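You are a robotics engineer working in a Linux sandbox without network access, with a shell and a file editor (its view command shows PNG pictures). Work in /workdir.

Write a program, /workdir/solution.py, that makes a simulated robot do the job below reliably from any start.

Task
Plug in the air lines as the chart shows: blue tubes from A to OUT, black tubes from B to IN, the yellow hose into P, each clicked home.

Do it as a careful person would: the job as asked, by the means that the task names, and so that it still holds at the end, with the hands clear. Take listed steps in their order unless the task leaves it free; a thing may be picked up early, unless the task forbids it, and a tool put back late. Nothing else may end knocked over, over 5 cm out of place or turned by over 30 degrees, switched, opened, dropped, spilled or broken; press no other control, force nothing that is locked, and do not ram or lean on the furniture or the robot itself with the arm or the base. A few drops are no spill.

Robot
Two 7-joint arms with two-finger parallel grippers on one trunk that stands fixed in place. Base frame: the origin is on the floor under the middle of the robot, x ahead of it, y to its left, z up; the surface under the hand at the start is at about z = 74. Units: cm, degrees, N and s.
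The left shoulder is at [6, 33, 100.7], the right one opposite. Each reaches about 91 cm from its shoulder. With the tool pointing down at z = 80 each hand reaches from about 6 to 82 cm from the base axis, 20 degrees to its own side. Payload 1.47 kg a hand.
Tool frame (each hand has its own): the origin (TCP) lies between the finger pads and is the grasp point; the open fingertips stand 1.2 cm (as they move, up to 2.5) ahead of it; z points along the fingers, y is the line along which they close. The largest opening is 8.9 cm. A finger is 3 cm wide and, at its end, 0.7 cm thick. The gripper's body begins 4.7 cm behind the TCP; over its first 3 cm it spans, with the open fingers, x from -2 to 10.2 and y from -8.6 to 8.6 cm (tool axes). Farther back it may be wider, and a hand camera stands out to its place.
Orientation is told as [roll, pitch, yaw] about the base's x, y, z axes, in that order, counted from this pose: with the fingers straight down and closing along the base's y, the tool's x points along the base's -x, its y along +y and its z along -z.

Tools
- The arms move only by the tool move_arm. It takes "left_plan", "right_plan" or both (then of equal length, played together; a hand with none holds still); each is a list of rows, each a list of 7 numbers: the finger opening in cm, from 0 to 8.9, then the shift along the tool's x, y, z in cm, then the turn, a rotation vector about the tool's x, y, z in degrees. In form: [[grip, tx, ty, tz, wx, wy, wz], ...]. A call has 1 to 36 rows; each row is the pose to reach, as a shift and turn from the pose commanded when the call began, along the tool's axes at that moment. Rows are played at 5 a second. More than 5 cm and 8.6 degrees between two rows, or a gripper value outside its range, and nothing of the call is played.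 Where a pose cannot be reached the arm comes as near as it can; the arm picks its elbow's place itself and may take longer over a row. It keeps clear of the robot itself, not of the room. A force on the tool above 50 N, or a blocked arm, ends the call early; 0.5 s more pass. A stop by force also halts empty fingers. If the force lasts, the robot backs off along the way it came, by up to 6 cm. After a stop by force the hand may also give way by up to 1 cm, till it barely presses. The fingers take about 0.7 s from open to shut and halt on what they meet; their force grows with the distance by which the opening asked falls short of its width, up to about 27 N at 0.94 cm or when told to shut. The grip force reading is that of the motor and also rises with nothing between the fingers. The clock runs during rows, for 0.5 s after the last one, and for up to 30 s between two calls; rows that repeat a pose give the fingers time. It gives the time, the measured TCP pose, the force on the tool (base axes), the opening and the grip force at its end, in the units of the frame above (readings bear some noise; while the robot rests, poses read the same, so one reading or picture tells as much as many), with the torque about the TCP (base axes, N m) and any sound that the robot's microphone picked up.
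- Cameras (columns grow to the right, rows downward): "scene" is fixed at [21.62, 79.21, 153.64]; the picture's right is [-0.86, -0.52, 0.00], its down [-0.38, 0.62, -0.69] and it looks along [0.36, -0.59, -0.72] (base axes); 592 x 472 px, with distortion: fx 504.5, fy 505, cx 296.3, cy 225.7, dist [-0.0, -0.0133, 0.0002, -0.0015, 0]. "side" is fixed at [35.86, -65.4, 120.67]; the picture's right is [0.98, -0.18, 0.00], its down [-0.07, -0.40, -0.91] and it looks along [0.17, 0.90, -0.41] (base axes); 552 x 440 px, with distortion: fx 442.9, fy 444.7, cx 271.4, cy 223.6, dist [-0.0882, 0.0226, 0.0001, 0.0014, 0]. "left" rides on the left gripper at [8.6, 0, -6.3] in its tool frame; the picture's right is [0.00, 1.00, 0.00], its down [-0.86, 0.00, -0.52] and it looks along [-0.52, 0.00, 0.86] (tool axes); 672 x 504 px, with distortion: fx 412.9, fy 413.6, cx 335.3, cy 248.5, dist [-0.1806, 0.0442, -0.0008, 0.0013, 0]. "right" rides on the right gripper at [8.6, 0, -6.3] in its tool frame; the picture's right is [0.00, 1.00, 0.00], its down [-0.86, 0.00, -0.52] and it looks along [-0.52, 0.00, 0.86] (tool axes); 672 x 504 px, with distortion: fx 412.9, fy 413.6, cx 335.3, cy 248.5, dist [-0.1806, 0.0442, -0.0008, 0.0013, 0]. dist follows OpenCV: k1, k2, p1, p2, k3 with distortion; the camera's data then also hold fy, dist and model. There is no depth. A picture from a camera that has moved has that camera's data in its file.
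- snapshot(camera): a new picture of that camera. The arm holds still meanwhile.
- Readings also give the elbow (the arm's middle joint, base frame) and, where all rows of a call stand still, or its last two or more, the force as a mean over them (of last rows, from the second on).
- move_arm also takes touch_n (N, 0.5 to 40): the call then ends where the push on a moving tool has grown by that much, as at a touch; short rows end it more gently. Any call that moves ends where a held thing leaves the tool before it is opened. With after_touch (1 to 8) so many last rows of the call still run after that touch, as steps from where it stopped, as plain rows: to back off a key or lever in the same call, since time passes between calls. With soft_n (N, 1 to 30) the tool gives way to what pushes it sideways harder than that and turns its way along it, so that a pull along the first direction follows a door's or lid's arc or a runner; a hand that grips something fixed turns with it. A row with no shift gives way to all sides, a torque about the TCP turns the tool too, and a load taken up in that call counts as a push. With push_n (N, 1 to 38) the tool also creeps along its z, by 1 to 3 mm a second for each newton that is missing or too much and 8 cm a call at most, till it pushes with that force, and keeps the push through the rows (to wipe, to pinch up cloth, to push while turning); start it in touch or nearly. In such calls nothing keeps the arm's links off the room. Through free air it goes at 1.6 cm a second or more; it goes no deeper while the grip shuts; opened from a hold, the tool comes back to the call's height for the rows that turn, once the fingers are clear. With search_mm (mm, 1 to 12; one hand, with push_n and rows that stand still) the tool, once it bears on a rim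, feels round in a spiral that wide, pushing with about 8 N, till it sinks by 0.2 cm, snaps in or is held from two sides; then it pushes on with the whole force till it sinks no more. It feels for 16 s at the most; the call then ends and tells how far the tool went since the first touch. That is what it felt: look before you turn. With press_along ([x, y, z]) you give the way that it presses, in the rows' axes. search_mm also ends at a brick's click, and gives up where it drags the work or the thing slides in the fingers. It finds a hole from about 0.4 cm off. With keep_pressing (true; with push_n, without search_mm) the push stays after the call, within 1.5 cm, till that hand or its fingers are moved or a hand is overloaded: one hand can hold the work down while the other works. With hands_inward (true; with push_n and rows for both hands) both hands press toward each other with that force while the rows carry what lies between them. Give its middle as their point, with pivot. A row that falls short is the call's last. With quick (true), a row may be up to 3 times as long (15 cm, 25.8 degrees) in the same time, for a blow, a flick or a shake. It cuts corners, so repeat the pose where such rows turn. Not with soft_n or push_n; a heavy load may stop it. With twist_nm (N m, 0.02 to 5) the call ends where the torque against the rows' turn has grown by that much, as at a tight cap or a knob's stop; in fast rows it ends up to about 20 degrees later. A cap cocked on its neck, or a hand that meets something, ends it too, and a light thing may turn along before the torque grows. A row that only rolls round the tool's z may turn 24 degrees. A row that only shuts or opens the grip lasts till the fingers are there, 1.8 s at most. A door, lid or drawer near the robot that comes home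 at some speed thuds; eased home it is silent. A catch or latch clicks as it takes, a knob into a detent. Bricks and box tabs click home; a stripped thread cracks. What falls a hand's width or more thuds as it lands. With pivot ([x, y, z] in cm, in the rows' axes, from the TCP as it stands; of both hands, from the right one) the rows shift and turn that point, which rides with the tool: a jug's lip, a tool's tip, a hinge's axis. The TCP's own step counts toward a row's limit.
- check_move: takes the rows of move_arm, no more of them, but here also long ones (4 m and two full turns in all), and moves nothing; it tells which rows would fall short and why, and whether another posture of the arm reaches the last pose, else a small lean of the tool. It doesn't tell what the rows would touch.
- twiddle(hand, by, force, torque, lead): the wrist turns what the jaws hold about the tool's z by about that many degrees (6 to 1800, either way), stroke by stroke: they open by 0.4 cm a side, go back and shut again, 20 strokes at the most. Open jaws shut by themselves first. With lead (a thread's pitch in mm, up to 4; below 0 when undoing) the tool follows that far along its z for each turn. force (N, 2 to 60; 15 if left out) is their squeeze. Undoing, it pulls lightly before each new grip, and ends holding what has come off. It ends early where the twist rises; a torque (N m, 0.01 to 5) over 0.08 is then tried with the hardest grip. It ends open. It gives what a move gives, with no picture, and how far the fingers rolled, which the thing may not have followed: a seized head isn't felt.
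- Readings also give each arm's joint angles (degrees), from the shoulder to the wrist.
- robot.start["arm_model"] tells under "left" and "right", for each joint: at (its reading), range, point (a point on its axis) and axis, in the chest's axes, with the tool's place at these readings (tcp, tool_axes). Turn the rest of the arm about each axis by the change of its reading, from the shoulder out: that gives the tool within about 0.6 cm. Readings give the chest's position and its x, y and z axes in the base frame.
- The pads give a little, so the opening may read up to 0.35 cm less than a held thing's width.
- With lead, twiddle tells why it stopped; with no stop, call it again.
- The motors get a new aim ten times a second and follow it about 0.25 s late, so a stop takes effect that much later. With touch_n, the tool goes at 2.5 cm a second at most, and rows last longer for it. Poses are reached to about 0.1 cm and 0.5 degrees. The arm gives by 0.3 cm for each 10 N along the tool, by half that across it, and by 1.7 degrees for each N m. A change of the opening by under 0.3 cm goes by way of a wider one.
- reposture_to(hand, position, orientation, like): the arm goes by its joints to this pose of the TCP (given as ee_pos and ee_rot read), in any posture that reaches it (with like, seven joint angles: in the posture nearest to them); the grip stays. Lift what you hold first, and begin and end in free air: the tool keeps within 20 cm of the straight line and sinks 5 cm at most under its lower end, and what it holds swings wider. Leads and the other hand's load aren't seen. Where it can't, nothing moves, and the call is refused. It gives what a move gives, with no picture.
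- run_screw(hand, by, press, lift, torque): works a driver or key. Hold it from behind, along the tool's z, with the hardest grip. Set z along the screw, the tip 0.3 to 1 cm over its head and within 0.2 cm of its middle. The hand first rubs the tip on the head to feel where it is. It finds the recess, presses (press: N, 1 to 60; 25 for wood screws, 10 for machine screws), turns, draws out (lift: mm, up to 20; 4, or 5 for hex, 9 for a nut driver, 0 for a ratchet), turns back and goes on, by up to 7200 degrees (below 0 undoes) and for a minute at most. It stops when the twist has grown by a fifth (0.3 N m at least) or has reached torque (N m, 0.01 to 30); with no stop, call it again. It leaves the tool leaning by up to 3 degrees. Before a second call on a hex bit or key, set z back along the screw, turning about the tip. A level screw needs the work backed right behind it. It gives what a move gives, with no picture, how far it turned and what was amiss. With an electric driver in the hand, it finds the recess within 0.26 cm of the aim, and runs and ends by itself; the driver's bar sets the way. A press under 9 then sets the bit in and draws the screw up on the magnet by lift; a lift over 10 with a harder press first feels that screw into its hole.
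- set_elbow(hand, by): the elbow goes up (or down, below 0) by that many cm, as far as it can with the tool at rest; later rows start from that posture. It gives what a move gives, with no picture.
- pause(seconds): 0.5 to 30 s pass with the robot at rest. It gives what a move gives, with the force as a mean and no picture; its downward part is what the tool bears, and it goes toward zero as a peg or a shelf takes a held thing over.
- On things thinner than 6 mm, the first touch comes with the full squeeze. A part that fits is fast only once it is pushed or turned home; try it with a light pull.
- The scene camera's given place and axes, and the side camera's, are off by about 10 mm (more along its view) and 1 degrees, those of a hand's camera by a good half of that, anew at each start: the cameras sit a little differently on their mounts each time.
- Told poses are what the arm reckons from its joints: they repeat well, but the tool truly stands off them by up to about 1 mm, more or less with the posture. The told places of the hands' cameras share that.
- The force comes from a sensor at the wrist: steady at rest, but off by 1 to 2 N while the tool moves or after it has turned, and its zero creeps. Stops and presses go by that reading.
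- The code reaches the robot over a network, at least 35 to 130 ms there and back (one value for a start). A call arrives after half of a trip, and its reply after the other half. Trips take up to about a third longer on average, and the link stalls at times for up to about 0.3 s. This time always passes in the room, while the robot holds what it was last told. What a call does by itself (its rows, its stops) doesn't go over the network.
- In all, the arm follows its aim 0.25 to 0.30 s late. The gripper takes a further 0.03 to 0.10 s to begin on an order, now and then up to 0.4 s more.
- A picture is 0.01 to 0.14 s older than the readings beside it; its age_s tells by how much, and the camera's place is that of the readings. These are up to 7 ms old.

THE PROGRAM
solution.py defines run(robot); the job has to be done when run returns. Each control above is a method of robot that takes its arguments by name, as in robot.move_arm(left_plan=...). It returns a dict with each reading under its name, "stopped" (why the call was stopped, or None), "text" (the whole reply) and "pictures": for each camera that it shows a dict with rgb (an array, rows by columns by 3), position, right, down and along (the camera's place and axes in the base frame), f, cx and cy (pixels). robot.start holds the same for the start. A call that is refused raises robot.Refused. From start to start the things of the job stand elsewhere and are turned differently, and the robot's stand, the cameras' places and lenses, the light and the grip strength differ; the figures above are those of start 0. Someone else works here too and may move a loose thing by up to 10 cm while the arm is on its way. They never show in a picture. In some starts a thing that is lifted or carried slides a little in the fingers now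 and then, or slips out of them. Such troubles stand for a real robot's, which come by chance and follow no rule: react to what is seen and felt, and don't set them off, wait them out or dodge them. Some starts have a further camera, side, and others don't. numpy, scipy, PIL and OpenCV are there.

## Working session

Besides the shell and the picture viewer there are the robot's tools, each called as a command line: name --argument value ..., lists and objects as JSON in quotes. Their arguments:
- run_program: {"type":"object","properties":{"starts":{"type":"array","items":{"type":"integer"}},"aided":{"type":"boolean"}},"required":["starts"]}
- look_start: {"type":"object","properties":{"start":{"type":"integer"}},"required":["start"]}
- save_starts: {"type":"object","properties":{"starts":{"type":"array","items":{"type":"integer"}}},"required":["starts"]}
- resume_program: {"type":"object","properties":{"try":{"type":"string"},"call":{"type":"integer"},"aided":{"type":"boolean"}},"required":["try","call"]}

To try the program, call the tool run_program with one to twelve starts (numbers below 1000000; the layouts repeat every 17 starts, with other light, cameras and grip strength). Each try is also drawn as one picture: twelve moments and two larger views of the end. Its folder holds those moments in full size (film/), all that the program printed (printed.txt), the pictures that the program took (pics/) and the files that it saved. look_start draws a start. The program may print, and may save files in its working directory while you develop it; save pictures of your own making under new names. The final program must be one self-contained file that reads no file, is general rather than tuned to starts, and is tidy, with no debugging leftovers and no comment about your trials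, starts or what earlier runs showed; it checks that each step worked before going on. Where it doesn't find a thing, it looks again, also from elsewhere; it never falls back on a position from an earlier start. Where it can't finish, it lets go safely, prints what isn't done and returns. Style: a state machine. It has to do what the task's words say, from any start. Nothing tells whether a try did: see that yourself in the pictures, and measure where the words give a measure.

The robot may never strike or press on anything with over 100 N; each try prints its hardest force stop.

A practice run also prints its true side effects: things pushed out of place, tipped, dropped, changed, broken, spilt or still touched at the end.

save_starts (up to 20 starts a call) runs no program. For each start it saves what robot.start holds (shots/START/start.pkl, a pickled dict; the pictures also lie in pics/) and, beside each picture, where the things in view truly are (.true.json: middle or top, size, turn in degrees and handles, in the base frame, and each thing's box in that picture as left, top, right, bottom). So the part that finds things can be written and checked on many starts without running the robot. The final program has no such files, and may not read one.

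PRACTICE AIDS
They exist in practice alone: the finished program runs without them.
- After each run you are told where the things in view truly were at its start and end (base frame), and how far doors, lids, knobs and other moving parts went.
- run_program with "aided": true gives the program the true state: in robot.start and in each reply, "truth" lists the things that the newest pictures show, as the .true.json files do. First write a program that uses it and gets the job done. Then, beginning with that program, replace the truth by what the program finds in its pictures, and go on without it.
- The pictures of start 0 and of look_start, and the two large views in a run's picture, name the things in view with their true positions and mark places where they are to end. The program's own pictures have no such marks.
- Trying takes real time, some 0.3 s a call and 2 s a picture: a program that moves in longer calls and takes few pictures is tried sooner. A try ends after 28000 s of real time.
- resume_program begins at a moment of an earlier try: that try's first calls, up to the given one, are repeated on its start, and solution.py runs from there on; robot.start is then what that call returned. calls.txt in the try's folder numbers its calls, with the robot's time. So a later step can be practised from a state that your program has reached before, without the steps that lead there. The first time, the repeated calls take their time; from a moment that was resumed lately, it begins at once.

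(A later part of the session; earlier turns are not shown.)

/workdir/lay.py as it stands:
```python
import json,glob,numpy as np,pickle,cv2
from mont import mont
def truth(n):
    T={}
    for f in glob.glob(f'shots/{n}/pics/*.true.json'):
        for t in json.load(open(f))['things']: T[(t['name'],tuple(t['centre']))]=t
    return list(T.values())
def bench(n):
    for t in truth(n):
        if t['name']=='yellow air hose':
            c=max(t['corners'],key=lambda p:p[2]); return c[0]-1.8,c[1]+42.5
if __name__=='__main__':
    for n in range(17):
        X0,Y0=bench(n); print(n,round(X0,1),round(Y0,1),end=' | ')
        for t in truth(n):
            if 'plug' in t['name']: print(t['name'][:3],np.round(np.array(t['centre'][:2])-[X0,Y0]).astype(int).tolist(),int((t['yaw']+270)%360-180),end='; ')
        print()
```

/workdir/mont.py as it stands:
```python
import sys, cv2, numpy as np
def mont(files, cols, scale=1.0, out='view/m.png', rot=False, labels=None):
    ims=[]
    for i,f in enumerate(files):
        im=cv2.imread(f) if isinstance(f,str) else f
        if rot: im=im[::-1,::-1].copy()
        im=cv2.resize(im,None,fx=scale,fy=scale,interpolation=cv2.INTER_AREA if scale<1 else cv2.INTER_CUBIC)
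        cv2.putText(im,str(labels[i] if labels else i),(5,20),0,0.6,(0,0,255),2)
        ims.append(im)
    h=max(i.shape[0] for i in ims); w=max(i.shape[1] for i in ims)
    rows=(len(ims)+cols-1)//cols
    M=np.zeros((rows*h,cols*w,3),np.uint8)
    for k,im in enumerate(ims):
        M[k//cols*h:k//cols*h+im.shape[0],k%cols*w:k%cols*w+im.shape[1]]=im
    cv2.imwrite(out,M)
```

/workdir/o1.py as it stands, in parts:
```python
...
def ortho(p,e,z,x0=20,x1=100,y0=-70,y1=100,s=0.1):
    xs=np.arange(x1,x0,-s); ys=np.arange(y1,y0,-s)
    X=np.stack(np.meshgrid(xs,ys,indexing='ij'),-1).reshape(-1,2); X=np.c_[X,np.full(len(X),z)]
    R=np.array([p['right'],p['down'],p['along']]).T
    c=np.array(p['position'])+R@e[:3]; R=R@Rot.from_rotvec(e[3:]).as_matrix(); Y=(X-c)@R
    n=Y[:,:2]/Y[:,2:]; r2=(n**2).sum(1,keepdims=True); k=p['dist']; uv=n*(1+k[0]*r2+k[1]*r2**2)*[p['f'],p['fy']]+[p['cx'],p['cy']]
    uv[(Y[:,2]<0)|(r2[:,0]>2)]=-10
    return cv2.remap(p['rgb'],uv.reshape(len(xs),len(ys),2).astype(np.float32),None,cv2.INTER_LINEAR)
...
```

View /workdir/view/a.png

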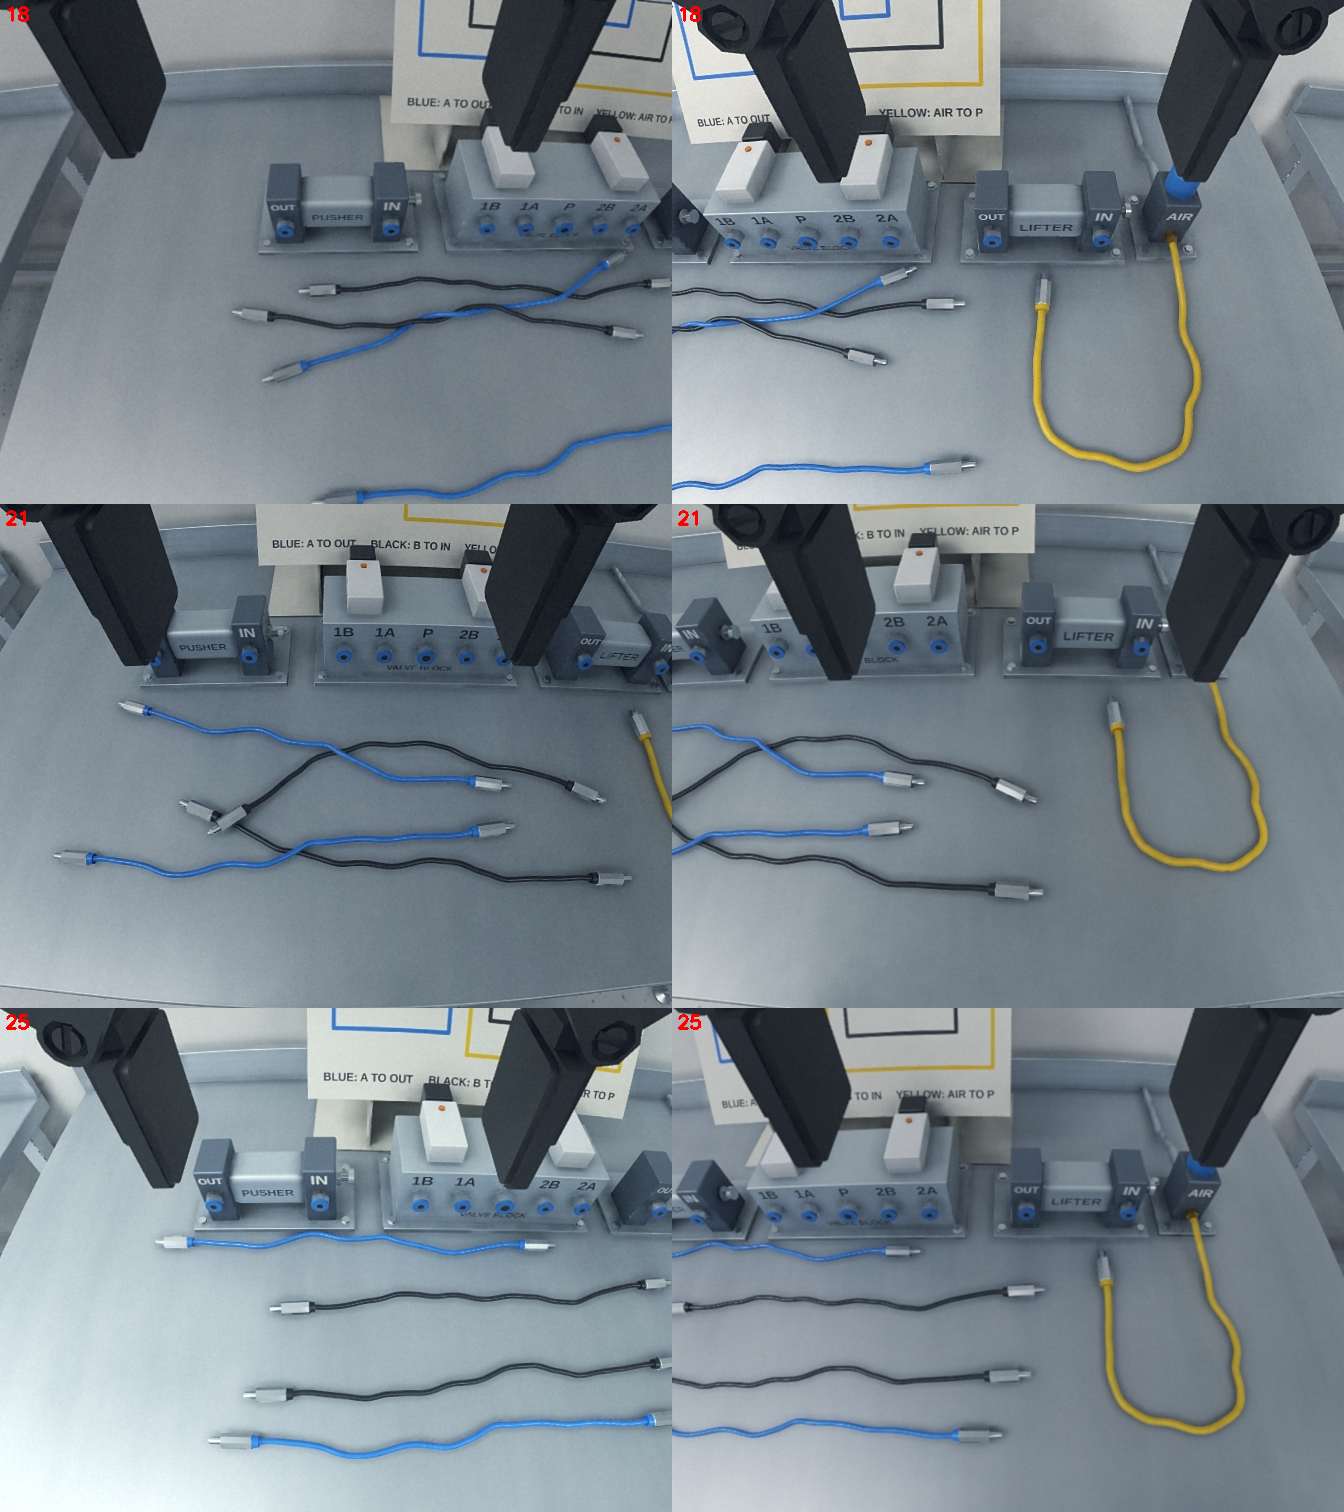

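```bash
cd /workdir; mkdir -p src; cat > src/a_head.py <<'EOF'
"""Plug in the air lines of a pneumatic bench as its chart shows.

Lengths are in cm, angles in degrees and forces in N.  Most work is done in the bench frame:
its origin is on the table under the mouth of port P, x points into the ports and z up.
"""
import itertools
from dataclasses import dataclass, replace

import cv2
import numpy as np
from scipy import ndimage
from scipy.optimize import least_squares
from scipy.spatial.transform import Rotation

# The equipment, in the bench frame.
NOMINAL_TABLE_Z = 74.0
PORT_HEIGHT = 5.8
PORT_Y = {"pusher OUT": 33.0, "pusher IN": 21.0, "1B": 9.8, "1A": 5.0, "P": 0.0,
          "2B": -5.0, "2A": -9.8, "lifter OUT": -21.0, "lifter IN": -33.0}
PORT_MOUTHS = np.array([[0.0, y, PORT_HEIGHT] for y in PORT_Y.values()])
TABLE_FRONT, TABLE_SIDE = -36.0, 64.0
AXIS_HEIGHT = 0.75          # of a plug that lies on the table
COLOURS = ("blue", "black", "yellow")

# The hand.
TOOL_DOWN = np.diag([-1.0, 1.0, -1.0])
FINGERTIP = 2.5             # ahead of the TCP, with the fingers nearly shut


def heading(yaw):
    return np.array([np.cos(np.radians(yaw)), np.sin(np.radians(yaw))])


def wrap(angle):
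    return (angle + 180.0) % 360.0 - 180.0


def ramp(values, low, high):
    return np.clip((values - low) / (high - low), 0.0, 1.0)


class Frame:
    """An upright frame, given by its origin and yaw in the base frame."""

    def __init__(self, origin=(0.0, 0.0, 0.0), yaw=0.0):
        self.origin = np.array(origin, float)
        self.yaw = yaw
        self.axes = Rotation.from_euler("z", yaw, degrees=True).as_matrix()

    def to_base(self, points):
        return np.asarray(points) @ self.axes.T + self.origin

    def from_base(self, points):
        return (np.asarray(points) - self.origin) @ self.axes


class View:
    """A picture whose camera pose is corrected for its mounting error and put in a frame."""

    def __init__(self, picture, error=np.zeros(6), frame=Frame()):
        axes = np.array([picture["right"], picture["down"], picture["along"]], float).T
        self.rgb = picture["rgb"]
        self.centre = frame.from_base(picture["position"] + axes @ error[:3])
        self.axes = frame.axes.T @ axes @ Rotation.from_rotvec(error[3:]).as_matrix()
        self.focal = np.array([picture["f"], picture.get("fy", picture["f"])])
        self.middle = np.array([picture["cx"], picture["cy"]])
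        self.dist = np.array(picture.get("dist", np.zeros(5)), float)

    def project(self, points):
        """Pixels of the points; those far outside the field of view get a large negative one."""
        local = (np.asarray(points) - self.centre) @ self.axes
        depth = np.maximum(local[..., 2], 1e-3)
        x, y = local[..., 0] / depth, local[..., 1] / depth
        r2 = x * x + y * y
        k1, k2, p1, p2, k3 = self.dist
        radial = 1 + r2 * (k1 + r2 * (k2 + r2 * k3))
        bent = np.stack([x * radial + 2 * p1 * x * y + p2 * (r2 + 2 * x * x),
                         y * radial + 2 * p2 * x * y + p1 * (r2 + 2 * y * y)], -1)
        return np.where((r2 < 2.0)[..., None], bent * self.focal + self.middle, -1000.0)

    def back_project(self, pixels, height):
        """Where the pixels' rays meet the level plane at that height."""
        matrix = np.array([[self.focal[0], 0, self.middle[0]], [0, self.focal[1], self.middle[1]], [0, 0, 1]])
        flat = cv2.undistortPoints(np.array(pixels, float).reshape(-1, 1, 2), matrix, self.dist)[:, 0]
        rays = np.c_[flat, np.ones(len(flat))] @ self.axes.T
        return self.centre + rays * ((height - self.centre[2]) / rays[:, 2:])

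    def sample(self, points):
        """Colours at a 2-D array of points, and whether each is in the picture."""
        pixels = self.project(points).astype(np.float32)
        rows, columns = self.rgb.shape[:2]
        inside = ((pixels >= 1) & (pixels <= [columns - 2, rows - 2])).all(-1)
        return cv2.remap(self.rgb, pixels, None, cv2.INTER_LINEAR).astype(np.float32), inside


# ---------------------------------------------------------------------------------------------
# Finding the ports

def port_holes(rgb):
    """Pixel centres of the dark holes inside blue rings."""
    image = rgb.astype(np.float32)
    smooth = cv2.GaussianBlur(image, (0, 0), 0.7) + 4
    blueness = np.log(smooth[..., 2] / smooth[..., 0])
    cast = np.median(blueness)
    blue = blueness - cast > 0.62
    excess = image[..., 2] - image[..., 0] * np.exp(cast)
    discs, _ = ndimage.label(ndimage.binary_fill_holes(blue))
    centres = []
    for index, (rows, columns) in enumerate(ndimage.find_objects(discs), 1):
        if min(rows.start, columns.start) < 1 or rows.stop >= rgb.shape[0] or columns.stop >= rgb.shape[1]:
            continue
        disc = discs[rows, columns] == index
        hole = disc & ~blue[rows, columns]
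        if hole.sum() < 4 or not 0.03 < hole.sum() / disc.sum() < 0.5 or disc.mean() < 0.5:
            continue
        hole = ndimage.binary_dilation(hole, np.ones((3, 3)), iterations=2 if hole.sum() > 60 else 1)
        patch = excess[rows, columns]
        ring = patch[disc & ~hole]
        if len(ring):
            weight = np.clip(1 - patch / (0.75 * np.median(ring)), 0, 0.66) * hole
            if weight.any():
                row, column = ndimage.center_of_mass(weight)
                centres.append((columns.start + column, rows.start + row))
    return np.array(centres).reshape(-1, 2)


def guess_bench(pictures):
    """Match the row of ports to the rings in uncalibrated pictures; None if it is unclear."""
    height = NOMINAL_TABLE_Z + PORT_HEIGHT
    rings = [View(picture).back_project(holes, height)[:, :2]
             for picture in pictures for holes in [port_holes(picture["rgb"])] if len(holes)]
    if not rings:
        return None
    rings = np.concatenate(rings)
    guesses = []
    for ring, port_y, yaw in itertools.product(rings, PORT_Y.values(), range(-30, 31, 2)):
        along = heading(yaw + 90)
        origin = ring - port_y * along
        ports = origin + PORT_MOUTHS[:, 1:2] * along
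        misses = np.linalg.norm(ports[:, None] - rings, axis=2).min(1)
        guesses.append((np.exp(-(misses / 2.2) ** 2).sum(), origin, yaw))
    score, origin, yaw = max(guesses, key=lambda guess: guess[0])
    rival = max((s for s, o, _ in guesses if np.linalg.norm(o - origin) > 4.0), default=0.0)
    if score < 4.5 or score - rival < 0.8:
        return None
    return Frame((*origin, NOMINAL_TABLE_Z), yaw)


def match_holes(view, holes):
    """Pairs (port index, pixel) under the common shift that explains the most holes."""
    expected = view.project(PORT_MOUTHS)
    offsets = holes[:, None] - expected
    reach = 1.3 * view.focal[0] / np.linalg.norm(PORT_MOUTHS - view.centre, axis=1)
    best = []
    for hole, port in zip(*np.nonzero(np.linalg.norm(offsets, axis=2) < 2.5 * reach)):
        close = np.linalg.norm(offsets - offsets[hole, port], axis=2) < reach
        merit = close.sum() - np.linalg.norm(offsets[hole, port]) / reach[port] / 3
        best.append((merit, [(p, holes[h]) for h, p in zip(*np.nonzero(close))]))
    return max(best, key=lambda option: option[0])[1] if best else []


def adjust_bundle(shots, bench, errors):
    """Fit the bench's pose and both hand cameras' mounting errors to the port holes.

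    shots are (side, picture) pairs.  Returns the bench, the errors and, for each side, in how
    many pictures at least three holes agree with the fit.
    """
    sides = list(errors)
    seen = []
    for side, picture in shots:
        pairs = match_holes(View(picture, errors[side], bench), port_holes(picture["rgb"]))
        if len(pairs) >= 2:
            seen.append((sides.index(side), picture, [p for p, _ in pairs], np.array([h for _, h in pairs])))
    mount_spread = np.repeat([0.6, 0.012], 3)
    pose_spread = np.repeat([0.04, 0.001], 3)

    def misses(x):
        ports = Frame(x[:3], x[3]).to_base(PORT_MOUTHS)
        mounts, wobbles = x[4:16].reshape(2, 6), x[16:].reshape(-1, 6)
        return [View(picture, mounts[hand] * mount_spread + wobble * pose_spread).project(ports[which]) - pixels
                for (hand, picture, which, pixels), wobble in zip(seen, wobbles)]

    def residuals(x):
        return np.concatenate([miss.ravel() / 0.2 for miss in misses(x)] + [x[4:]])

    x = np.concatenate([bench.origin, [bench.yaw], *(errors[side] / mount_spread for side in sides),
                        np.zeros(6 * len(seen))])
    for loss in ("soft_l1", "cauchy"):
        x = least_squares(residuals, x, loss=loss, f_scale=2.0, max_nfev=60).x
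    good = {side: 0 for side in sides}
    for (hand, *_), miss in zip(seen, misses(x)):
        good[sides[hand]] += (np.linalg.norm(miss, axis=1) < 1.0).sum() >= 3
    return Frame(x[:3], x[3]), dict(zip(sides, x[4:16].reshape(2, 6) * mount_spread)), good


EOF
cat > t_bench.py <<'EOF'
exec(open('src/a_head.py').read())
import pickle,time
from lay import bench
for n in list(range(34))+[38,41,50]:
    d=pickle.load(open(f'shots/{n}/start.pkl','rb'))['pictures']; t=time.time()
    b=guess_bench([d['left'],d['right']])
    print(n,[len(port_holes(d[c]['rgb'])) for c in d],None if b is None else ((b.origin[:2]-bench(n)).round(1),b.yaw),round(time.time()-t,2))
log=pickle.load(open('runs/003_start0/log.pkl','rb'))[:18]
for ks in ([1,2,3,6,10,11,12,15],[0,4,5,7,9,13,14,16],range(18)):
    t=time.time()
    b,e,g=adjust_bundle([(log[k][0],log[k][1]['pictures'][log[k][0]]) for k in ks],Frame((66,14,74),2),{'left':np.zeros(6),'right':np.zeros(6)})
    print(b.origin.round(2),round(b.yaw,2),[np.r_[v[:3],np.degrees(v[3:])].round(2) for v in e.values()],g,time.time()-t)
EOF
python3 t_bench.py
```

```text
0 [0, 4, 3, 0] (array([-1.3, -0.2]), 0) 0.23
1 [0, 1, 4, 0] (array([ 0.2, -0.1]), 0) 0.17
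2 [0, 4, 7, 0] (array([0.3, 0.1]), 0) 0.24
3 [0, 0, 6, 0] (array([0.2, 0.2]), 0) 0.22
4 [0, 6, 6, 0] (array([-0.8, -0.5]), 0) 0.24
5 [0, 3, 6, 0] (array([-0.9,  0.2]), 2) 0.23
6 [0, 6, 6, 0] (array([ 0. , -0.5]), -2) 0.24
7 [0, 6, 7, 0] (array([ 0.2, -0.9]), 0) 0.28
8 [1, 5, 5, 0] (array([-0.2,  0.5]), -2) 0.22
9 [0, 2, 3, 0] None 0.19
10 [0, 5, 1, 0] (array([ 0.2, -0.2]), 0) 0.19
11 [0, 4, 5, 0] (array([-0., -0.]), 0) 0.21
12 [0, 4, 1, 0] (array([-0.4,  0.3]), 0) 0.14
13 [0, 3, 0, 0] None 0.13
14 [0, 0, 6, 0] None 0.17
15 [1, 3, 4, 0] (array([-0.1, -0.1]), 0) 0.21
16 [0, 2, 6, 0] (array([ 0.9, -0.5]), 0) 0.21
17 [0, 2, 6, 0] (array([-0. ,  0.2]), 0) 0.21
18 [1, 3, 3, 0] (array([ 0.1, -0.3]), -2) 0.2
19 [0, 2, 3, 0] None 0.19
20 [0, 6, 5, 0] (array([ 0.3, -0.6]), 0) 0.23
21 [0, 5, 5, 0] (array([-0.3,  0.2]), -2) 0.21
22 [0, 3, 2, 0] (array([0.3, 0.1]), 0) 0.22
23 [0, 4, 6, 0] (array([-0.3,  0.4]), 0) 0.23
24 [0, 5, 6, 0] (array([-0.5,  0.5]), 2) 0.24
25 [0, 4, 7, 0] (array([-0.2, -0.5]), 0) 0.25
26 [0, 1, 0, 0] None 0.15
27 [0, 2, 0, 0] None 0.14
28 [0, 4, 1, 0] None 0.16
29 [1, 3, 1, 0] None 0.21
30 [0, 5, 3, 0] (array([-0.1,  0.5]), 2) 0.23
31 [0, 3, 6, 0] (array([-0.1,  0.1]), 0) 0.32
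32 [0, 4, 5, 0] (array([-0.2,  1. ]), 0) 0.23
33 [0, 7, 5, 0] (array([ 0.2, -0. ]), 0) 0.32
38 [0, 5, 4, 0] (array([ 0.2, -0.2]), -2) 0.22
41 [0, 5, 3, 0] (array([ 0.2, -0.5]), 2) 0.2
50 [0, 5, 4, 0] (array([-0.2,  0. ]), 0) 0.22
[64.98 15.   74.  ] -0.02 [array([ 0.56,  0.14, -0.77, -0.81, -0.36,  0.1 ]), array([ 0.26,  0.39,  0.16, -0.5 , -0.31, -0.12])] {'left': np.int64(4), 'right': np.int64(4)} 1.4989206790924072
[64.86 14.97 73.94] 0.24 [array([ 0.42,  0.02, -0.87, -0.76, -0.16, -0.08]), array([ 0.1 ,  0.31,  0.15, -0.5 , -0.1 , -0.29])] {'left': np.int64(4), 'right': np.int64(4)} 1.4353327751159668
[64.96 14.99 74.01] 0.07 [array([ 0.52,  0.14, -0.81, -0.8 , -0.3 ,  0.03]), array([ 0.21,  0.4 ,  0.16, -0.51, -0.23, -0.18])] {'left': np.int64(9), 'right': np.int64(9)} 4.210232496261597
```

```bash
cd /workdir; cat > src/b_plugs.py <<'EOF'
# ---------------------------------------------------------------------------------------------
# Finding the plugs

@dataclass(frozen=True)
class Plug:
    """A loose plug: where its collar meets its metal body, and the way its stem points."""
    colour: str
    neck: np.ndarray
    yaw: float
    score: float

    def at(self, ahead):
        return self.neck + ahead * heading(self.yaw)


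class TableMap:
    """One hand-camera picture, redrawn as seen from straight above the table."""

    CELL = 0.1

    def __init__(self, view, visible, middle, half_size):
        self.view = view
        self.corner = np.asarray(middle) - half_size
        cells = np.stack(np.meshgrid(*(np.arange(0, 2 * half, self.CELL) for half in half_size), indexing="ij"), -1)
        x, y = np.moveaxis(cells + self.corner, -1, 0)
        points = np.stack([x, y, np.full_like(x, AXIS_HEIGHT)], -1)
        colours, inside = view.sample(points)
        bare = (x > TABLE_FRONT) & (np.abs(y) < TABLE_SIDE) & ((x < 0.6) | (y > 39.0) & (x < 15.0))
        self.valid = inside & bare & visible(points)
        logs = np.log(colours + 6)
        logs -= self.background(logs)
        red, green, blue = np.moveaxis(logs, -1, 0)
        self.light = cv2.GaussianBlur(logs.mean(-1), (0, 0), 0.6)
        bluish = ramp(blue - red, 0.2, 0.7)
        yellowish = ramp(red - blue, 0.3, 1.0)
        dark = ramp(-np.maximum(blue, green), 0.3, 0.75) * (1 - bluish) * (1 - yellowish)
        self.layers = {"blue": bluish * self.valid, "black": dark * self.valid, "yellow": yellowish * self.valid}

    def background(self, logs):
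        """The bare table's shading: a wide median, with unseen parts filled from their nearest."""
        coarse, known = logs[::4, ::4], ndimage.binary_erosion(self.valid[::4, ::4])
        if not known.any():
            return logs
        nearest = ndimage.distance_transform_edt(~known, return_distances=False, return_indices=True)
        filled = np.where(known[..., None], coarse, self.spread(coarse, known)[tuple(nearest)])
        median = cv2.medianBlur(np.clip(filled * 45, 0, 255).astype(np.uint8), 15).astype(np.float32) / 45
        return cv2.resize(cv2.GaussianBlur(median, (0, 0), 1.5), logs.shape[1::-1])

    @staticmethod
    def spread(image, known):
        weight = known.astype(np.float32)
        return cv2.GaussianBlur(image * weight[..., None], (0, 0), 5) / (cv2.GaussianBlur(weight, (0, 0), 5) + 1e-6)[..., None]

    def read(self, layer, necks, yaws, ahead, aside):
        """A layer's values on a grid (ahead x aside) laid over each of the given plug poses."""
        cos, sin = heading(np.asarray(yaws))[:, :, None, None]
        u, v = np.meshgrid(ahead, aside, indexing="ij")
        origin = (np.asarray(necks) - self.corner)[:, :, None, None]
        cells = np.array([origin[:, 0] + u * cos - v * sin, origin[:, 1] + u * sin + v * cos]) / self.CELL
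        return ndimage.map_coordinates(layer, cells, order=1, output=np.float32)

    def collar_score(self, layer, necks, yaws):
        """High where a tube widens to a collar and the colour then ends."""
        tube = self.read(layer, necks, yaws, [-1.5, -1.1, -0.75], [-0.15, 0.15]).max(2).mean(1)
        collar = self.read(layer, necks, yaws, [-0.25], [-0.42, 0.0, 0.42])[:, 0]
        body = self.read(layer, necks, yaws, [0.3, 0.9, 1.7, 2.5], [-0.3, 0.0, 0.3]).mean(2)
        return tube * (collar.mean(1) + collar.min(1)) / 2 * (1 - body[:, 0]) * (1 - body[:, 1:].max(1))

    def body_score(self, necks, yaws):
        """The strength of straight edges that run along the body on both of its sides."""
        strips = self.read(self.light, necks, yaws, np.linspace(0.5, 2.5, 7), np.linspace(-1.2, 1.2, 17))
        slopes = np.diff(strips, axis=2)
        edges = np.abs(slopes.mean(1)) - 0.5 * slopes.std(1)
        return np.sqrt(np.maximum(edges[:, :8].sum(1), 0) * np.maximum(edges[:, 8:].sum(1), 0))

    def plugs(self):
        found = []
        for colour, layer in self.layers.items():
            rim = ndimage.binary_dilation(layer > 0.6, iterations=2) & (layer < 0.8)
            necks = np.argwhere(rim[::2, ::2]) * 2 * self.CELL + self.corner
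            if not len(necks):
                continue
            yaws = np.arange(0, 360, 15)
            scores = np.array([self.collar_score(layer, necks, np.full(len(necks), yaw)) for yaw in yaws])
            best = scores.max(0)
            while best.max() > 0.15:
                index = best.argmax()
                found.append(self.refine(colour, necks[index], yaws[scores[:, index].argmax()]))
                best[np.linalg.norm(necks - necks[index], axis=1) < 1.0] = 0
        return [plug for plug in found if self.sees(plug)]

    def refine(self, colour, neck, yaw):
        for shift, turn in ((0.1, 6.0), (0.05, 1.5)):
            grid = np.array(list(itertools.product(range(-2, 3), range(-2, 3), range(-4, 5))))
            necks, yaws = neck + grid[:, :2] * shift, yaw + grid[:, 2] * turn
            collar, body = self.collar_score(self.layers[colour], necks, yaws), self.body_score(necks, yaws)
            best = (collar * np.sqrt(body)).argmax()
            neck, yaw = necks[best], yaws[best]
        return Plug(colour, neck, wrap(yaw), (float(collar[best]), float(body[best])))

    def sees(self, plug):
        seen = self.read(self.valid.astype(np.float32), [plug.neck], [plug.yaw], [-1.0, 0.3, 1.5], [-0.4, 0.4])
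        return seen.min() > 0.5


EOF
cat > t_plug.py <<'EOF'
exec(open('src/a_head.py').read()); exec(open('src/b_plugs.py').read())
import pickle,time,sys
from lay import bench,truth
from mont import mont
def visible_fn(rep,side,view,fr):
    R=fr.axes.T@Rotation.from_euler('xyz',rep[side+'_ee_rot'],degrees=True).as_matrix()@TOOL_DOWN; t=fr.from_base(rep[side+'_ee_pos']); g=rep[side+'_gripper_width']
    def vis(P):
        eye=(view.centre-t)@R; d=(P-view.centre)@R
        ok=np.ones(P.shape[:-1],bool); tip=1.2 if g>8 else 2.5
        for x in (1.7,0,-1.7):
            s=(x-eye[0])/np.minimum(d[...,0],-1e-6); y=np.abs(eye[1]+s*d[...,1]); z=eye[2]+s*d[...,2]
            ok&=~((z<tip+0.5)&(y>g/2-0.4)&(y<g/2+1.4+0.6*(tip-z).clip(0)))
        return ok
    return vis
def draw(m,ps,T=()):
    P=np.stack(np.meshgrid(np.arange(m.valid.shape[0]),np.arange(m.valid.shape[1]),indexing='ij'),-1)*m.CELL+m.corner
    im=m.view.sample(np.concatenate([P,np.full(P.shape[:2]+(1,),.75)],-1))[0][...,::-1].astype(np.uint8).copy(); im[~m.valid]//=2
    px=lambda p: tuple(int(v) for v in ((p-m.corner)/m.CELL)[::-1])
    for p in ps: cv2.line(im,px(p.at(0)),px(p.at(4.4)),(0,0,255),1); cv2.circle(im,px(p.neck),2,(0,255,0),-1)
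    return im[::-1,::-1].copy()
if __name__=='__main__':
  S=[];ims=[]
  for n in list(range(34))+[38,41,50]:
    d=pickle.load(open(f'shots/{n}/start.pkl','rb')); fr=Frame((*bench(n),74))
    T=[(t['name'].split()[0],np.array(t['centre'][:2])-fr.origin[:2]-1.95*heading(t['yaw']+90),wrap(t['yaw']+90)) for t in truth(n) if 'plug' in t['name']]
    for side in ('left','right'):
        v=View(d['pictures'][side],frame=fr); t0=time.time()
        m=TableMap(v,visible_fn(d,side,v,fr),(-16,v.centre[1]),np.array([20,32])); ps=m.plugs(); dt=time.time()-t0
        hit=set()
        for p in ps:
            e=[(np.linalg.norm(p.neck-t[1]),i) for i,t in enumerate(T) if t[0]==p.colour and abs(wrap(p.yaw-t[2]))<35]
            ok=e and min(e)[0]<2.2
            if ok: hit.add(min(e)[1])
            S.append((n,side,p.colour,bool(ok),*np.round(p.score,2),p.neck.round(1),round(wrap(p.yaw-T[min(e)[1]][2])) if ok else 0))
        for i,t in enumerate(T):
            if i not in hit and m.sees(Plug(t[0],t[1],t[2],0)): print('miss',n,side,t)
        if str(n) in sys.argv[1:]: ims.append(draw(m,ps))
  print(dt); good=[s for s in S if s[3]]; print(len(good),'yaw err',np.std([s[-1] for s in good]),max(abs(s[-1]) for s in good))
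  for s in sorted(good,key=lambda s:s[4]*s[5]**.5)[:15]: print(s)
  print('false',len(S)-len(good))
  for s in sorted([s for s in S if not s[3]],key=lambda s:-s[4]*s[5]**.5)[:15]: print(s)
  if ims: mont(ims,2,1,'view/a.png')
EOF
python3 t_plug.py 18 21 25 | sed 's/np.float64//g'
```

```text
miss 2 right ('black', array([-3.5038305, -1.5606823]), -84.0)
miss 3 right ('black', array([-1.73602512, -5.9547501 ]), -86.0)
miss 10 right ('black', array([-1.4699537 , -2.15742034]), -85.0)
miss 17 right ('black', array([-10.22792246,  -7.58582699]), -101.0)
miss 28 left ('black', array([-20.53194598, -19.65118789]), -92.0)
miss 29 left ('black', array([-17.36397488,  -6.0547501 ]), -94.0)
miss 30 right ('black', array([-5.6961695, -1.6606823]), -96.0)
miss 33 left ('blue', array([-22.03403219, -15.55029699]), -89.0)
miss 38 left ('black', array([-18.03048286,  23.59199148]), 68.0)
miss 50 right ('black', array([-1.20504721, -8.07400774]), -81.0)
1.2380616664886475
431 yaw err 6.001139348796183 28
(2, 'left', 'black', True, (0.02), (0.04), array([-8.5, 31.2]), 10)
(16, 'right', 'black', True, (0.14), (0.11), array([-1.3, -5.9]), 26)
(9, 'right', 'blue', True, (0.19), (0.06), array([-21. ,  -3.4]), -22)
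(7, 'left', 'black', True, (0.17), (0.08), array([-19.8, -12.6]), -20)
(16, 'right', 'blue', True, (0.2), (0.06), array([-22.2, -13.7]), -25)
(7, 'right', 'black', True, (0.16), (0.1), array([-18.3, -13.4]), 24)
(6, 'right', 'blue', True, (0.21), (0.06), array([-25.9,  -2.6]), -26)
(13, 'right', 'blue', True, (0.22), (0.06), array([-25.2,  -1.5]), -24)
(30, 'left', 'blue', True, (0.18), (0.1), array([-18.5,  35. ]), 22)
(32, 'left', 'blue', True, (0.16), (0.15), array([-15.4,  36.8]), -21)
(19, 'left', 'black', True, (0.13), (0.23), array([-8.4, 31.1]), 10)
(28, 'left', 'blue', True, (0.21), (0.12), array([-2.5, -2.5]), -20)
(18, 'right', 'black', True, (0.19), (0.15), array([-11. ,  -3.4]), -14)
(20, 'left', 'black', True, (0.2), (0.16), array([-2.1, -3.8]), -16)
(18, 'left', 'blue', True, (0.21), (0.15), array([-12.9,  29. ]), -27)
false 11222
(41, 'right', 'blue', False, (0.5), (0.91), array([-21.5,   4.3]), 0)
(38, 'left', 'blue', False, (0.55), (0.74), array([-9.3,  9.7]), 0)
(15, 'right', 'black', False, (0.79), (0.32), array([-13.4,   3.6]), 0)
(21, 'left', 'blue', False, (0.46), (0.83), array([-21.9,  14.4]), 0)
(21, 'left', 'blue', False, (0.48), (0.74), array([-10.1,  11.3]), 0)
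(38, 'left', 'blue', False, (0.49), (0.66), array([-9.3, 11.2]), 0)
(24, 'right', 'blue', False, (0.4), (0.77), array([-21.5,   4.3]), 0)
(21, 'left', 'black', False, (0.75), (0.19), array([-18.6,  21.2]), 0)
(9, 'right', 'blue', False, (0.49), (0.41), array([-5.6,  0.3]), 0)
(41, 'left', 'blue', False, (0.4), (0.53), array([-21.4,   4.7]), 0)
(4, 'right', 'blue', False, (0.41), (0.49), array([-10.7,  10.8]), 0)
(7, 'left', 'blue', False, (0.37), (0.6), array([-21.6,   4.2]), 0)
(33, 'left', 'blue', False, (0.64), (0.19), array([-21.4, -16.3]), 0)
(7, 'right', 'blue', False, (0.31), (0.8), array([-21.5,   3.5]), 0)
(32, 'right', 'black', False, (0.46), (0.36), array([-12.8,   6.4]), 0)
```

View /workdir/view/a.png

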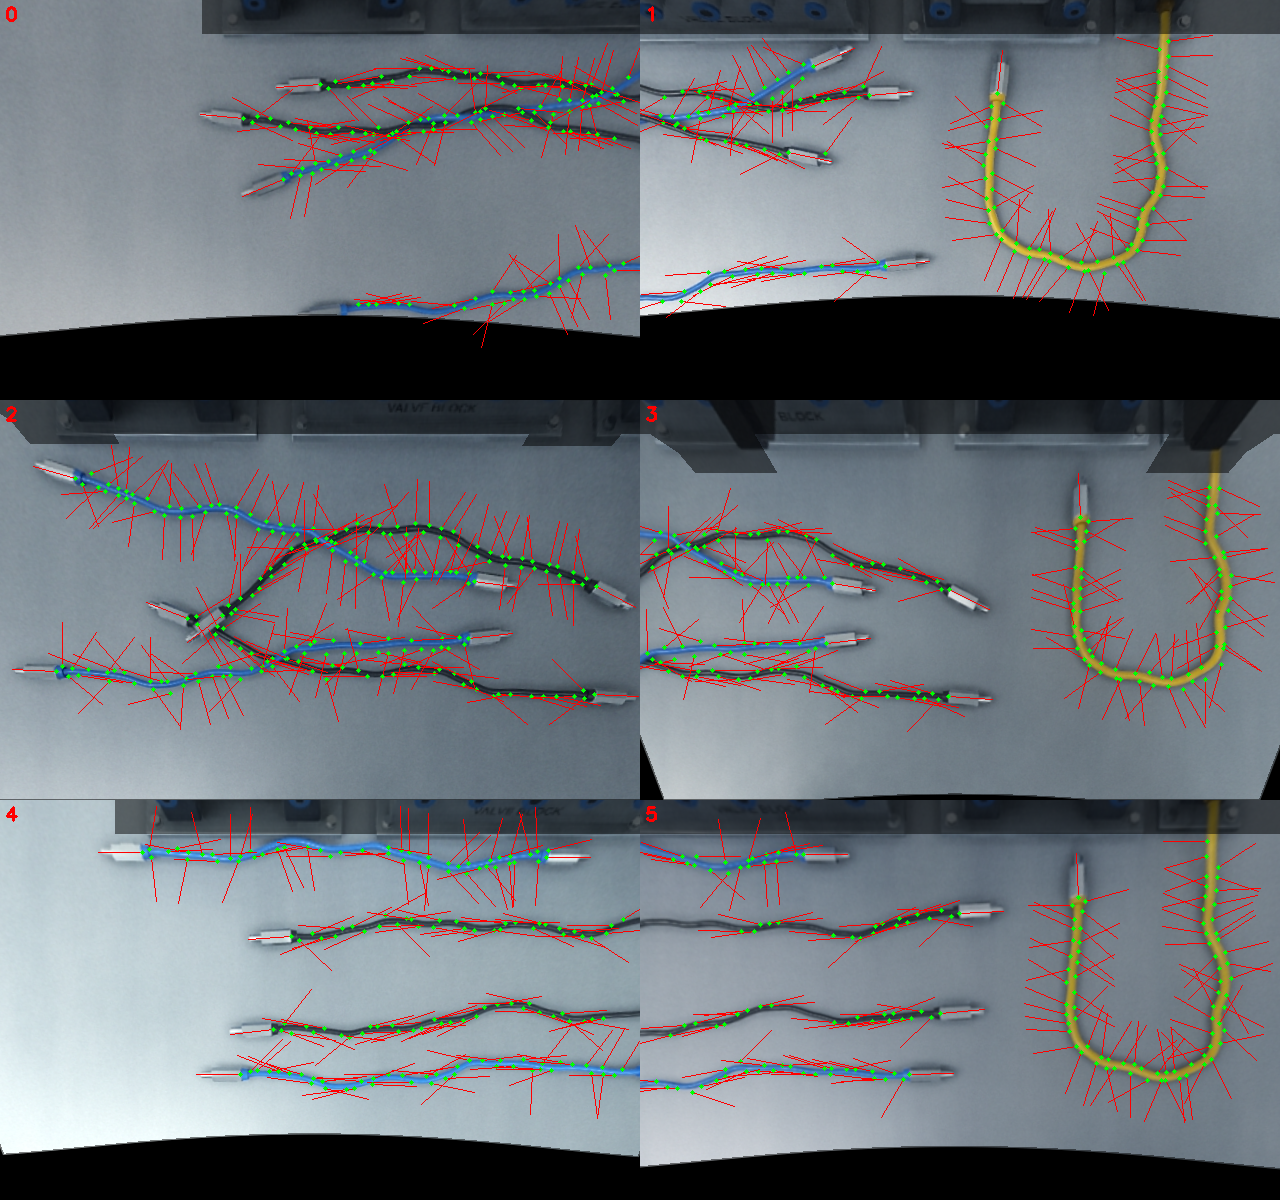

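```bash
cd /workdir; cat > t_crop.py <<'EOF'
exec(open('t_plug.py').read().split("if __name__")[0])
out=[]
rng=np.random.default_rng(1)
for n in (2,3,10,17,19,21,25,28,30,33,16,9):
    d=pickle.load(open(f'shots/{n}/start.pkl','rb')); fr=Frame((*bench(n),74))
    T=[(t['name'].split()[0],np.array(t['centre'][:2])-fr.origin[:2]-1.95*heading(t['yaw']+90),wrap(t['yaw']+90)) for t in truth(n) if 'plug' in t['name']]
    for side in ('left','right'):
        v=View(d['pictures'][side],frame=fr)
        m=TableMap(v,visible_fn(d,side,v,fr),(-16,v.centre[1]),np.array([20,32]))
        for t in T:
            if m.sees(Plug(t[0],t[1],t[2],0)) and rng.random()<(0.45 if t[0]=='black' else 0.12):
                u,w=np.arange(-4,6,.05),np.arange(-2,2,.05)
                U,W=np.meshgrid(u,w,indexing='ij'); P=t[1]+U[...,None]*heading(t[2])+W[...,None]*heading(t[2]+90)
                im=v.sample(np.concatenate([P,np.full(U.shape+(1,),.75)],-1))[0][...,::-1].astype(np.uint8)
                L=np.stack([m.read(m.layers[c],[t[1]],[t[2]],u,w)[0] for c in COLOURS],-1)
                out.append(np.hstack([im,(L*255).astype(np.uint8)]))
print(len(out)); mont(out[:40],10,1,'view/a.png')
EOF
python3 t_crop.py
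```

```text
41
```

View /workdir/view/a.png

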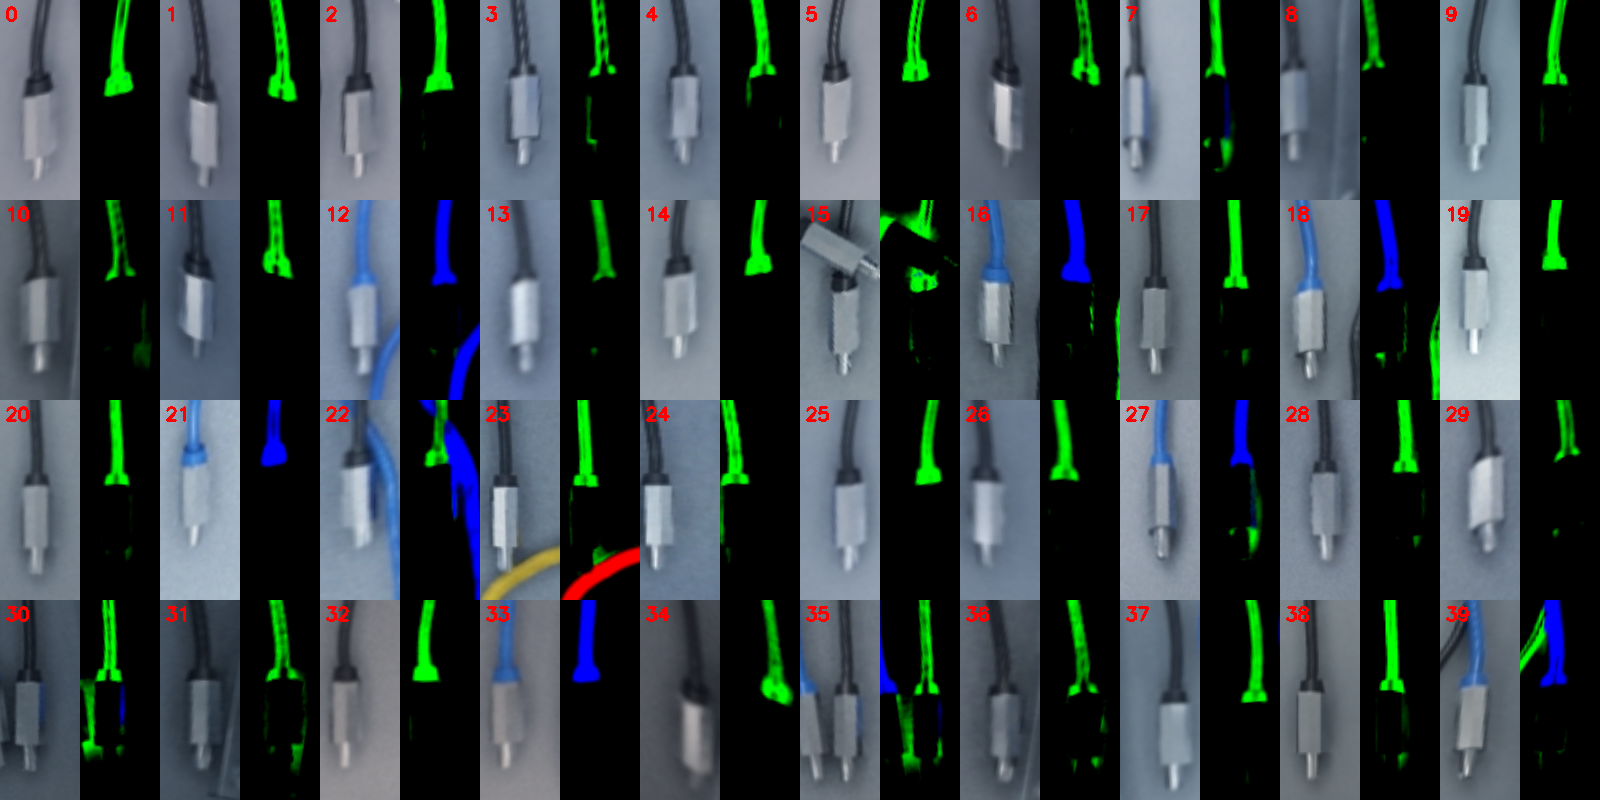

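```bash
cd /workdir; python3 - <<'EOF'
s=open('src/b_plugs.py').read()
s=s.replace('''        dark = ramp(-np.maximum(blue, green), 0.3, 0.75) * (1 - bluish) * (1 - yellowish)
        self.layers = {"blue": bluish * self.valid, "black": dark * self.valid, "yellow": yellowish * self.valid}
''','''        dark = ramp(-np.maximum(blue, green), 0.25, 0.6) * (1 - bluish) * (1 - yellowish)
        self.layers = {colour: cv2.morphologyEx(layer, cv2.MORPH_CLOSE, np.ones((3, 3))) * self.valid
                       for colour, layer in zip(COLOURS, (bluish, dark, yellowish))}
        self.tubes = np.minimum(sum(self.layers.values()), 1)
''')
a=s.index('        tube = self.read(layer'); b=s.index('    def body_score')
s=s[:a]+'''        tube = self.read(layer, necks, yaws, [-1.5, -1.1, -0.7], [-0.15, 0.0, 0.15]).max(2).min(1)
        collar = self.read(layer, necks, yaws, [-0.2], [-0.42, 0.0, 0.42])[:, 0]
        body = self.read(self.tubes, necks, yaws, [0.35, 0.8, 1.3, 1.9, 2.5], [-0.45, 0.0, 0.45])
        clear = (1 - body[:, :2].max(2).mean(1)) * (1 - body.mean(2).max(1))
        return tube * (collar.mean(1) + collar.min(1)) / 2 * clear

'''+s[b:]
s=s.replace("while best.max() > 0.15","while best.max() > 0.2")
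open('src/b_plugs.py','w').write(s)
EOF
python3 t_plug.py 18 21 25 | sed 's/np.float64//g'
```

```text
miss 21 left ('black', array([-18.03048286,  23.59199148]), 68.0)
miss 28 left ('black', array([-20.53194598, -19.65118789]), -92.0)
miss 29 left ('black', array([-17.36397488,  -6.0547501 ]), -94.0)
miss 33 left ('blue', array([-22.03403219, -15.55029699]), -89.0)
0.5910038948059082
423 yaw err 4.21136214216309 28
(41, 'left', 'black', True, (0.0), (0.06), array([-28.3,  24.6]), 22)
(19, 'left', 'black', True, (0.1), (0.05), array([-8.6, 30.9]), 16)
(32, 'left', 'blue', True, (0.08), (0.15), array([-19.2,  -0.4]), 19)
(9, 'right', 'blue', True, (0.17), (0.04), array([-4.3, -0.4]), 28)
(9, 'left', 'blue', True, (0.2), (0.1), array([-5.9, 39.8]), -15)
(21, 'left', 'black', True, (0.37), (0.03), array([-19.5,  20.8]), 24)
(16, 'left', 'blue', True, (0.33), (0.05), array([-22.4,  25.2]), 14)
(2, 'left', 'black', True, (0.27), (0.1), array([ -5.5, -10.4]), 25)
(24, 'left', 'blue', True, (0.26), (0.11), array([-18.7,  39.2]), -12)
(17, 'left', 'blue', True, (0.22), (0.22), array([-15.6,  18.5]), 9)
(8, 'right', 'yellow', True, (0.33), (0.12), array([ -6.5, -30.7]), -15)
(3, 'right', 'yellow', True, (0.36), (0.11), array([-11.3, -23.1]), 20)
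(4, 'left', 'blue', True, (0.33), (0.14), array([-3.6, 35. ]), -13)
(30, 'left', 'blue', True, (0.33), (0.15), array([-11.6,  -8.3]), 15)
(5, 'left', 'black', True, (0.33), (0.16), array([-9.1, -8.9]), -16)
false 1239
(21, 'left', 'black', False, (1.0), (0.19), array([-18.6,  21.2]), 0)
(27, 'right', 'black', False, (0.59), (0.41), array([-23.2, -12.5]), 0)
(4, 'left', 'black', False, (0.8), (0.19), array([-19.2,  20.9]), 0)
(32, 'right', 'black', False, (0.62), (0.31), array([-13.2,   3.5]), 0)
(21, 'right', 'black', False, (0.7), (0.21), array([-10.8,   7.7]), 0)
(17, 'left', 'black', False, (0.6), (0.24), array([-6.2, 19.8]), 0)
(4, 'right', 'black', False, (0.63), (0.18), array([-10.8,   8. ]), 0)
(0, 'left', 'black', False, (0.53), (0.23), array([-7.4, 19.1]), 0)
(21, 'left', 'black', False, (0.74), (0.1), array([-19. ,  20.3]), 0)
(38, 'right', 'black', False, (0.57), (0.15), array([-10.2,   7.7]), 0)
(24, 'left', 'black', False, (0.16), (1.76), array([-28.8,  24.1]), 0)
(38, 'left', 'black', False, (0.53), (0.15), array([-18. ,  20.7]), 0)
(38, 'left', 'black', False, (0.58), (0.12), array([-17. ,  22.5]), 0)
(2, 'left', 'black', False, (0.87), (0.05), array([-3.9, -1.2]), 0)
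(15, 'right', 'black', False, (0.87), (0.05), array([-14. ,   5.6]), 0)
```

```bash
cd /workdir; cat > t_feat.py <<'EOF'
exec(open('t_plug.py').read().split("if __name__")[0])
S=[]
for n in list(range(34))+[38,41,50]:
    d=pickle.load(open(f'shots/{n}/start.pkl','rb')); fr=Frame((*bench(n),74))
    T=[(t['name'].split()[0],np.array(t['centre'][:2])-fr.origin[:2]-1.95*heading(t['yaw']+90),wrap(t['yaw']+90)) for t in truth(n) if 'plug' in t['name']]
    for side in ('left','right'):
        v=View(d['pictures'][side],frame=fr)
        m=TableMap(v,visible_fn(d,side,v,fr),(-16,v.centre[1]),np.array([20,32])); ps=m.plugs()
        sc=lambda p: p.score if np.isscalar(p.score) else p.score[0]*p.score[1]**.5
        ps.sort(key=lambda p:-sc(p)); hit=set()
        for p in ps:
            e=[(np.linalg.norm(p.neck-t[1]),i) for i,t in enumerate(T) if t[0]==p.colour and abs(wrap(p.yaw-t[2]))<35]
            ok=bool(e and min(e)[0]<2.2)
            if ok and min(e)[1] in hit: continue
            if ok: hit.add(min(e)[1])
            u,w=np.arange(-3,5.5,.05),np.arange(-2,2,.05)
            U,W=np.meshgrid(u,w,indexing='ij'); P=p.neck+U[...,None]*heading(p.yaw)+W[...,None]*heading(p.yaw+90)
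            im=v.sample(np.concatenate([P,np.full(U.shape+(1,),.75)],-1))[0][...,::-1].astype(np.uint8)
            S.append(dict(n=n,side=side,ok=ok,s=sc(p),score=p.score,im=im,light=m.read(m.light,[p.neck],[p.yaw],u[::2],w[::2])[0],dy=wrap(p.yaw-T[min(e)[1]][2]) if ok else 0))
        for i,t in enumerate(T):
            if i not in hit and m.sees(Plug(t[0],t[1],t[2],0)): print('miss',n,side,t)
pickle.dump(S,open('view/S.pkl','wb'))
g=sorted([s for s in S if s['ok']],key=lambda s:s['s']); f=sorted([s for s in S if not s['ok']],key=lambda s:-s['s'])
print(len(g),len(f),'dy',np.std([s['dy'] for s in g]).round(2),np.percentile([abs(s['dy']) for s in g],[90,99,100]))
print(np.percentile([s['s'] for s in g],[1,5,10,25,50]).round(2)); print([round(s['s'],2) for s in f[:40:3]])
A=g[:38]+f[:38]; mont([s['im'] for s in A],19,1,'view/a.png',labels=['%.2f'%s['s'] for s in A])
EOF
python3 t_feat.py
```

```text
miss 21 left ('black', array([-18.03048286,  23.59199148]), 68.0)
miss 28 left ('black', array([-20.53194598, -19.65118789]), -92.0)
miss 29 left ('black', array([-17.36397488,  -6.0547501 ]), -94.0)
miss 33 left ('blue', array([-22.03403219, -15.55029699]), -89.0)
394 1239 dy 1.87 [ 3.     6.035 10.   ]
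[0.41 0.5  0.54 0.61 0.69]
[0.44, 0.34, 0.27, 0.22, 0.2, 0.19, 0.18, 0.18, 0.17, 0.16, 0.15, 0.15, 0.14, 0.14]
```

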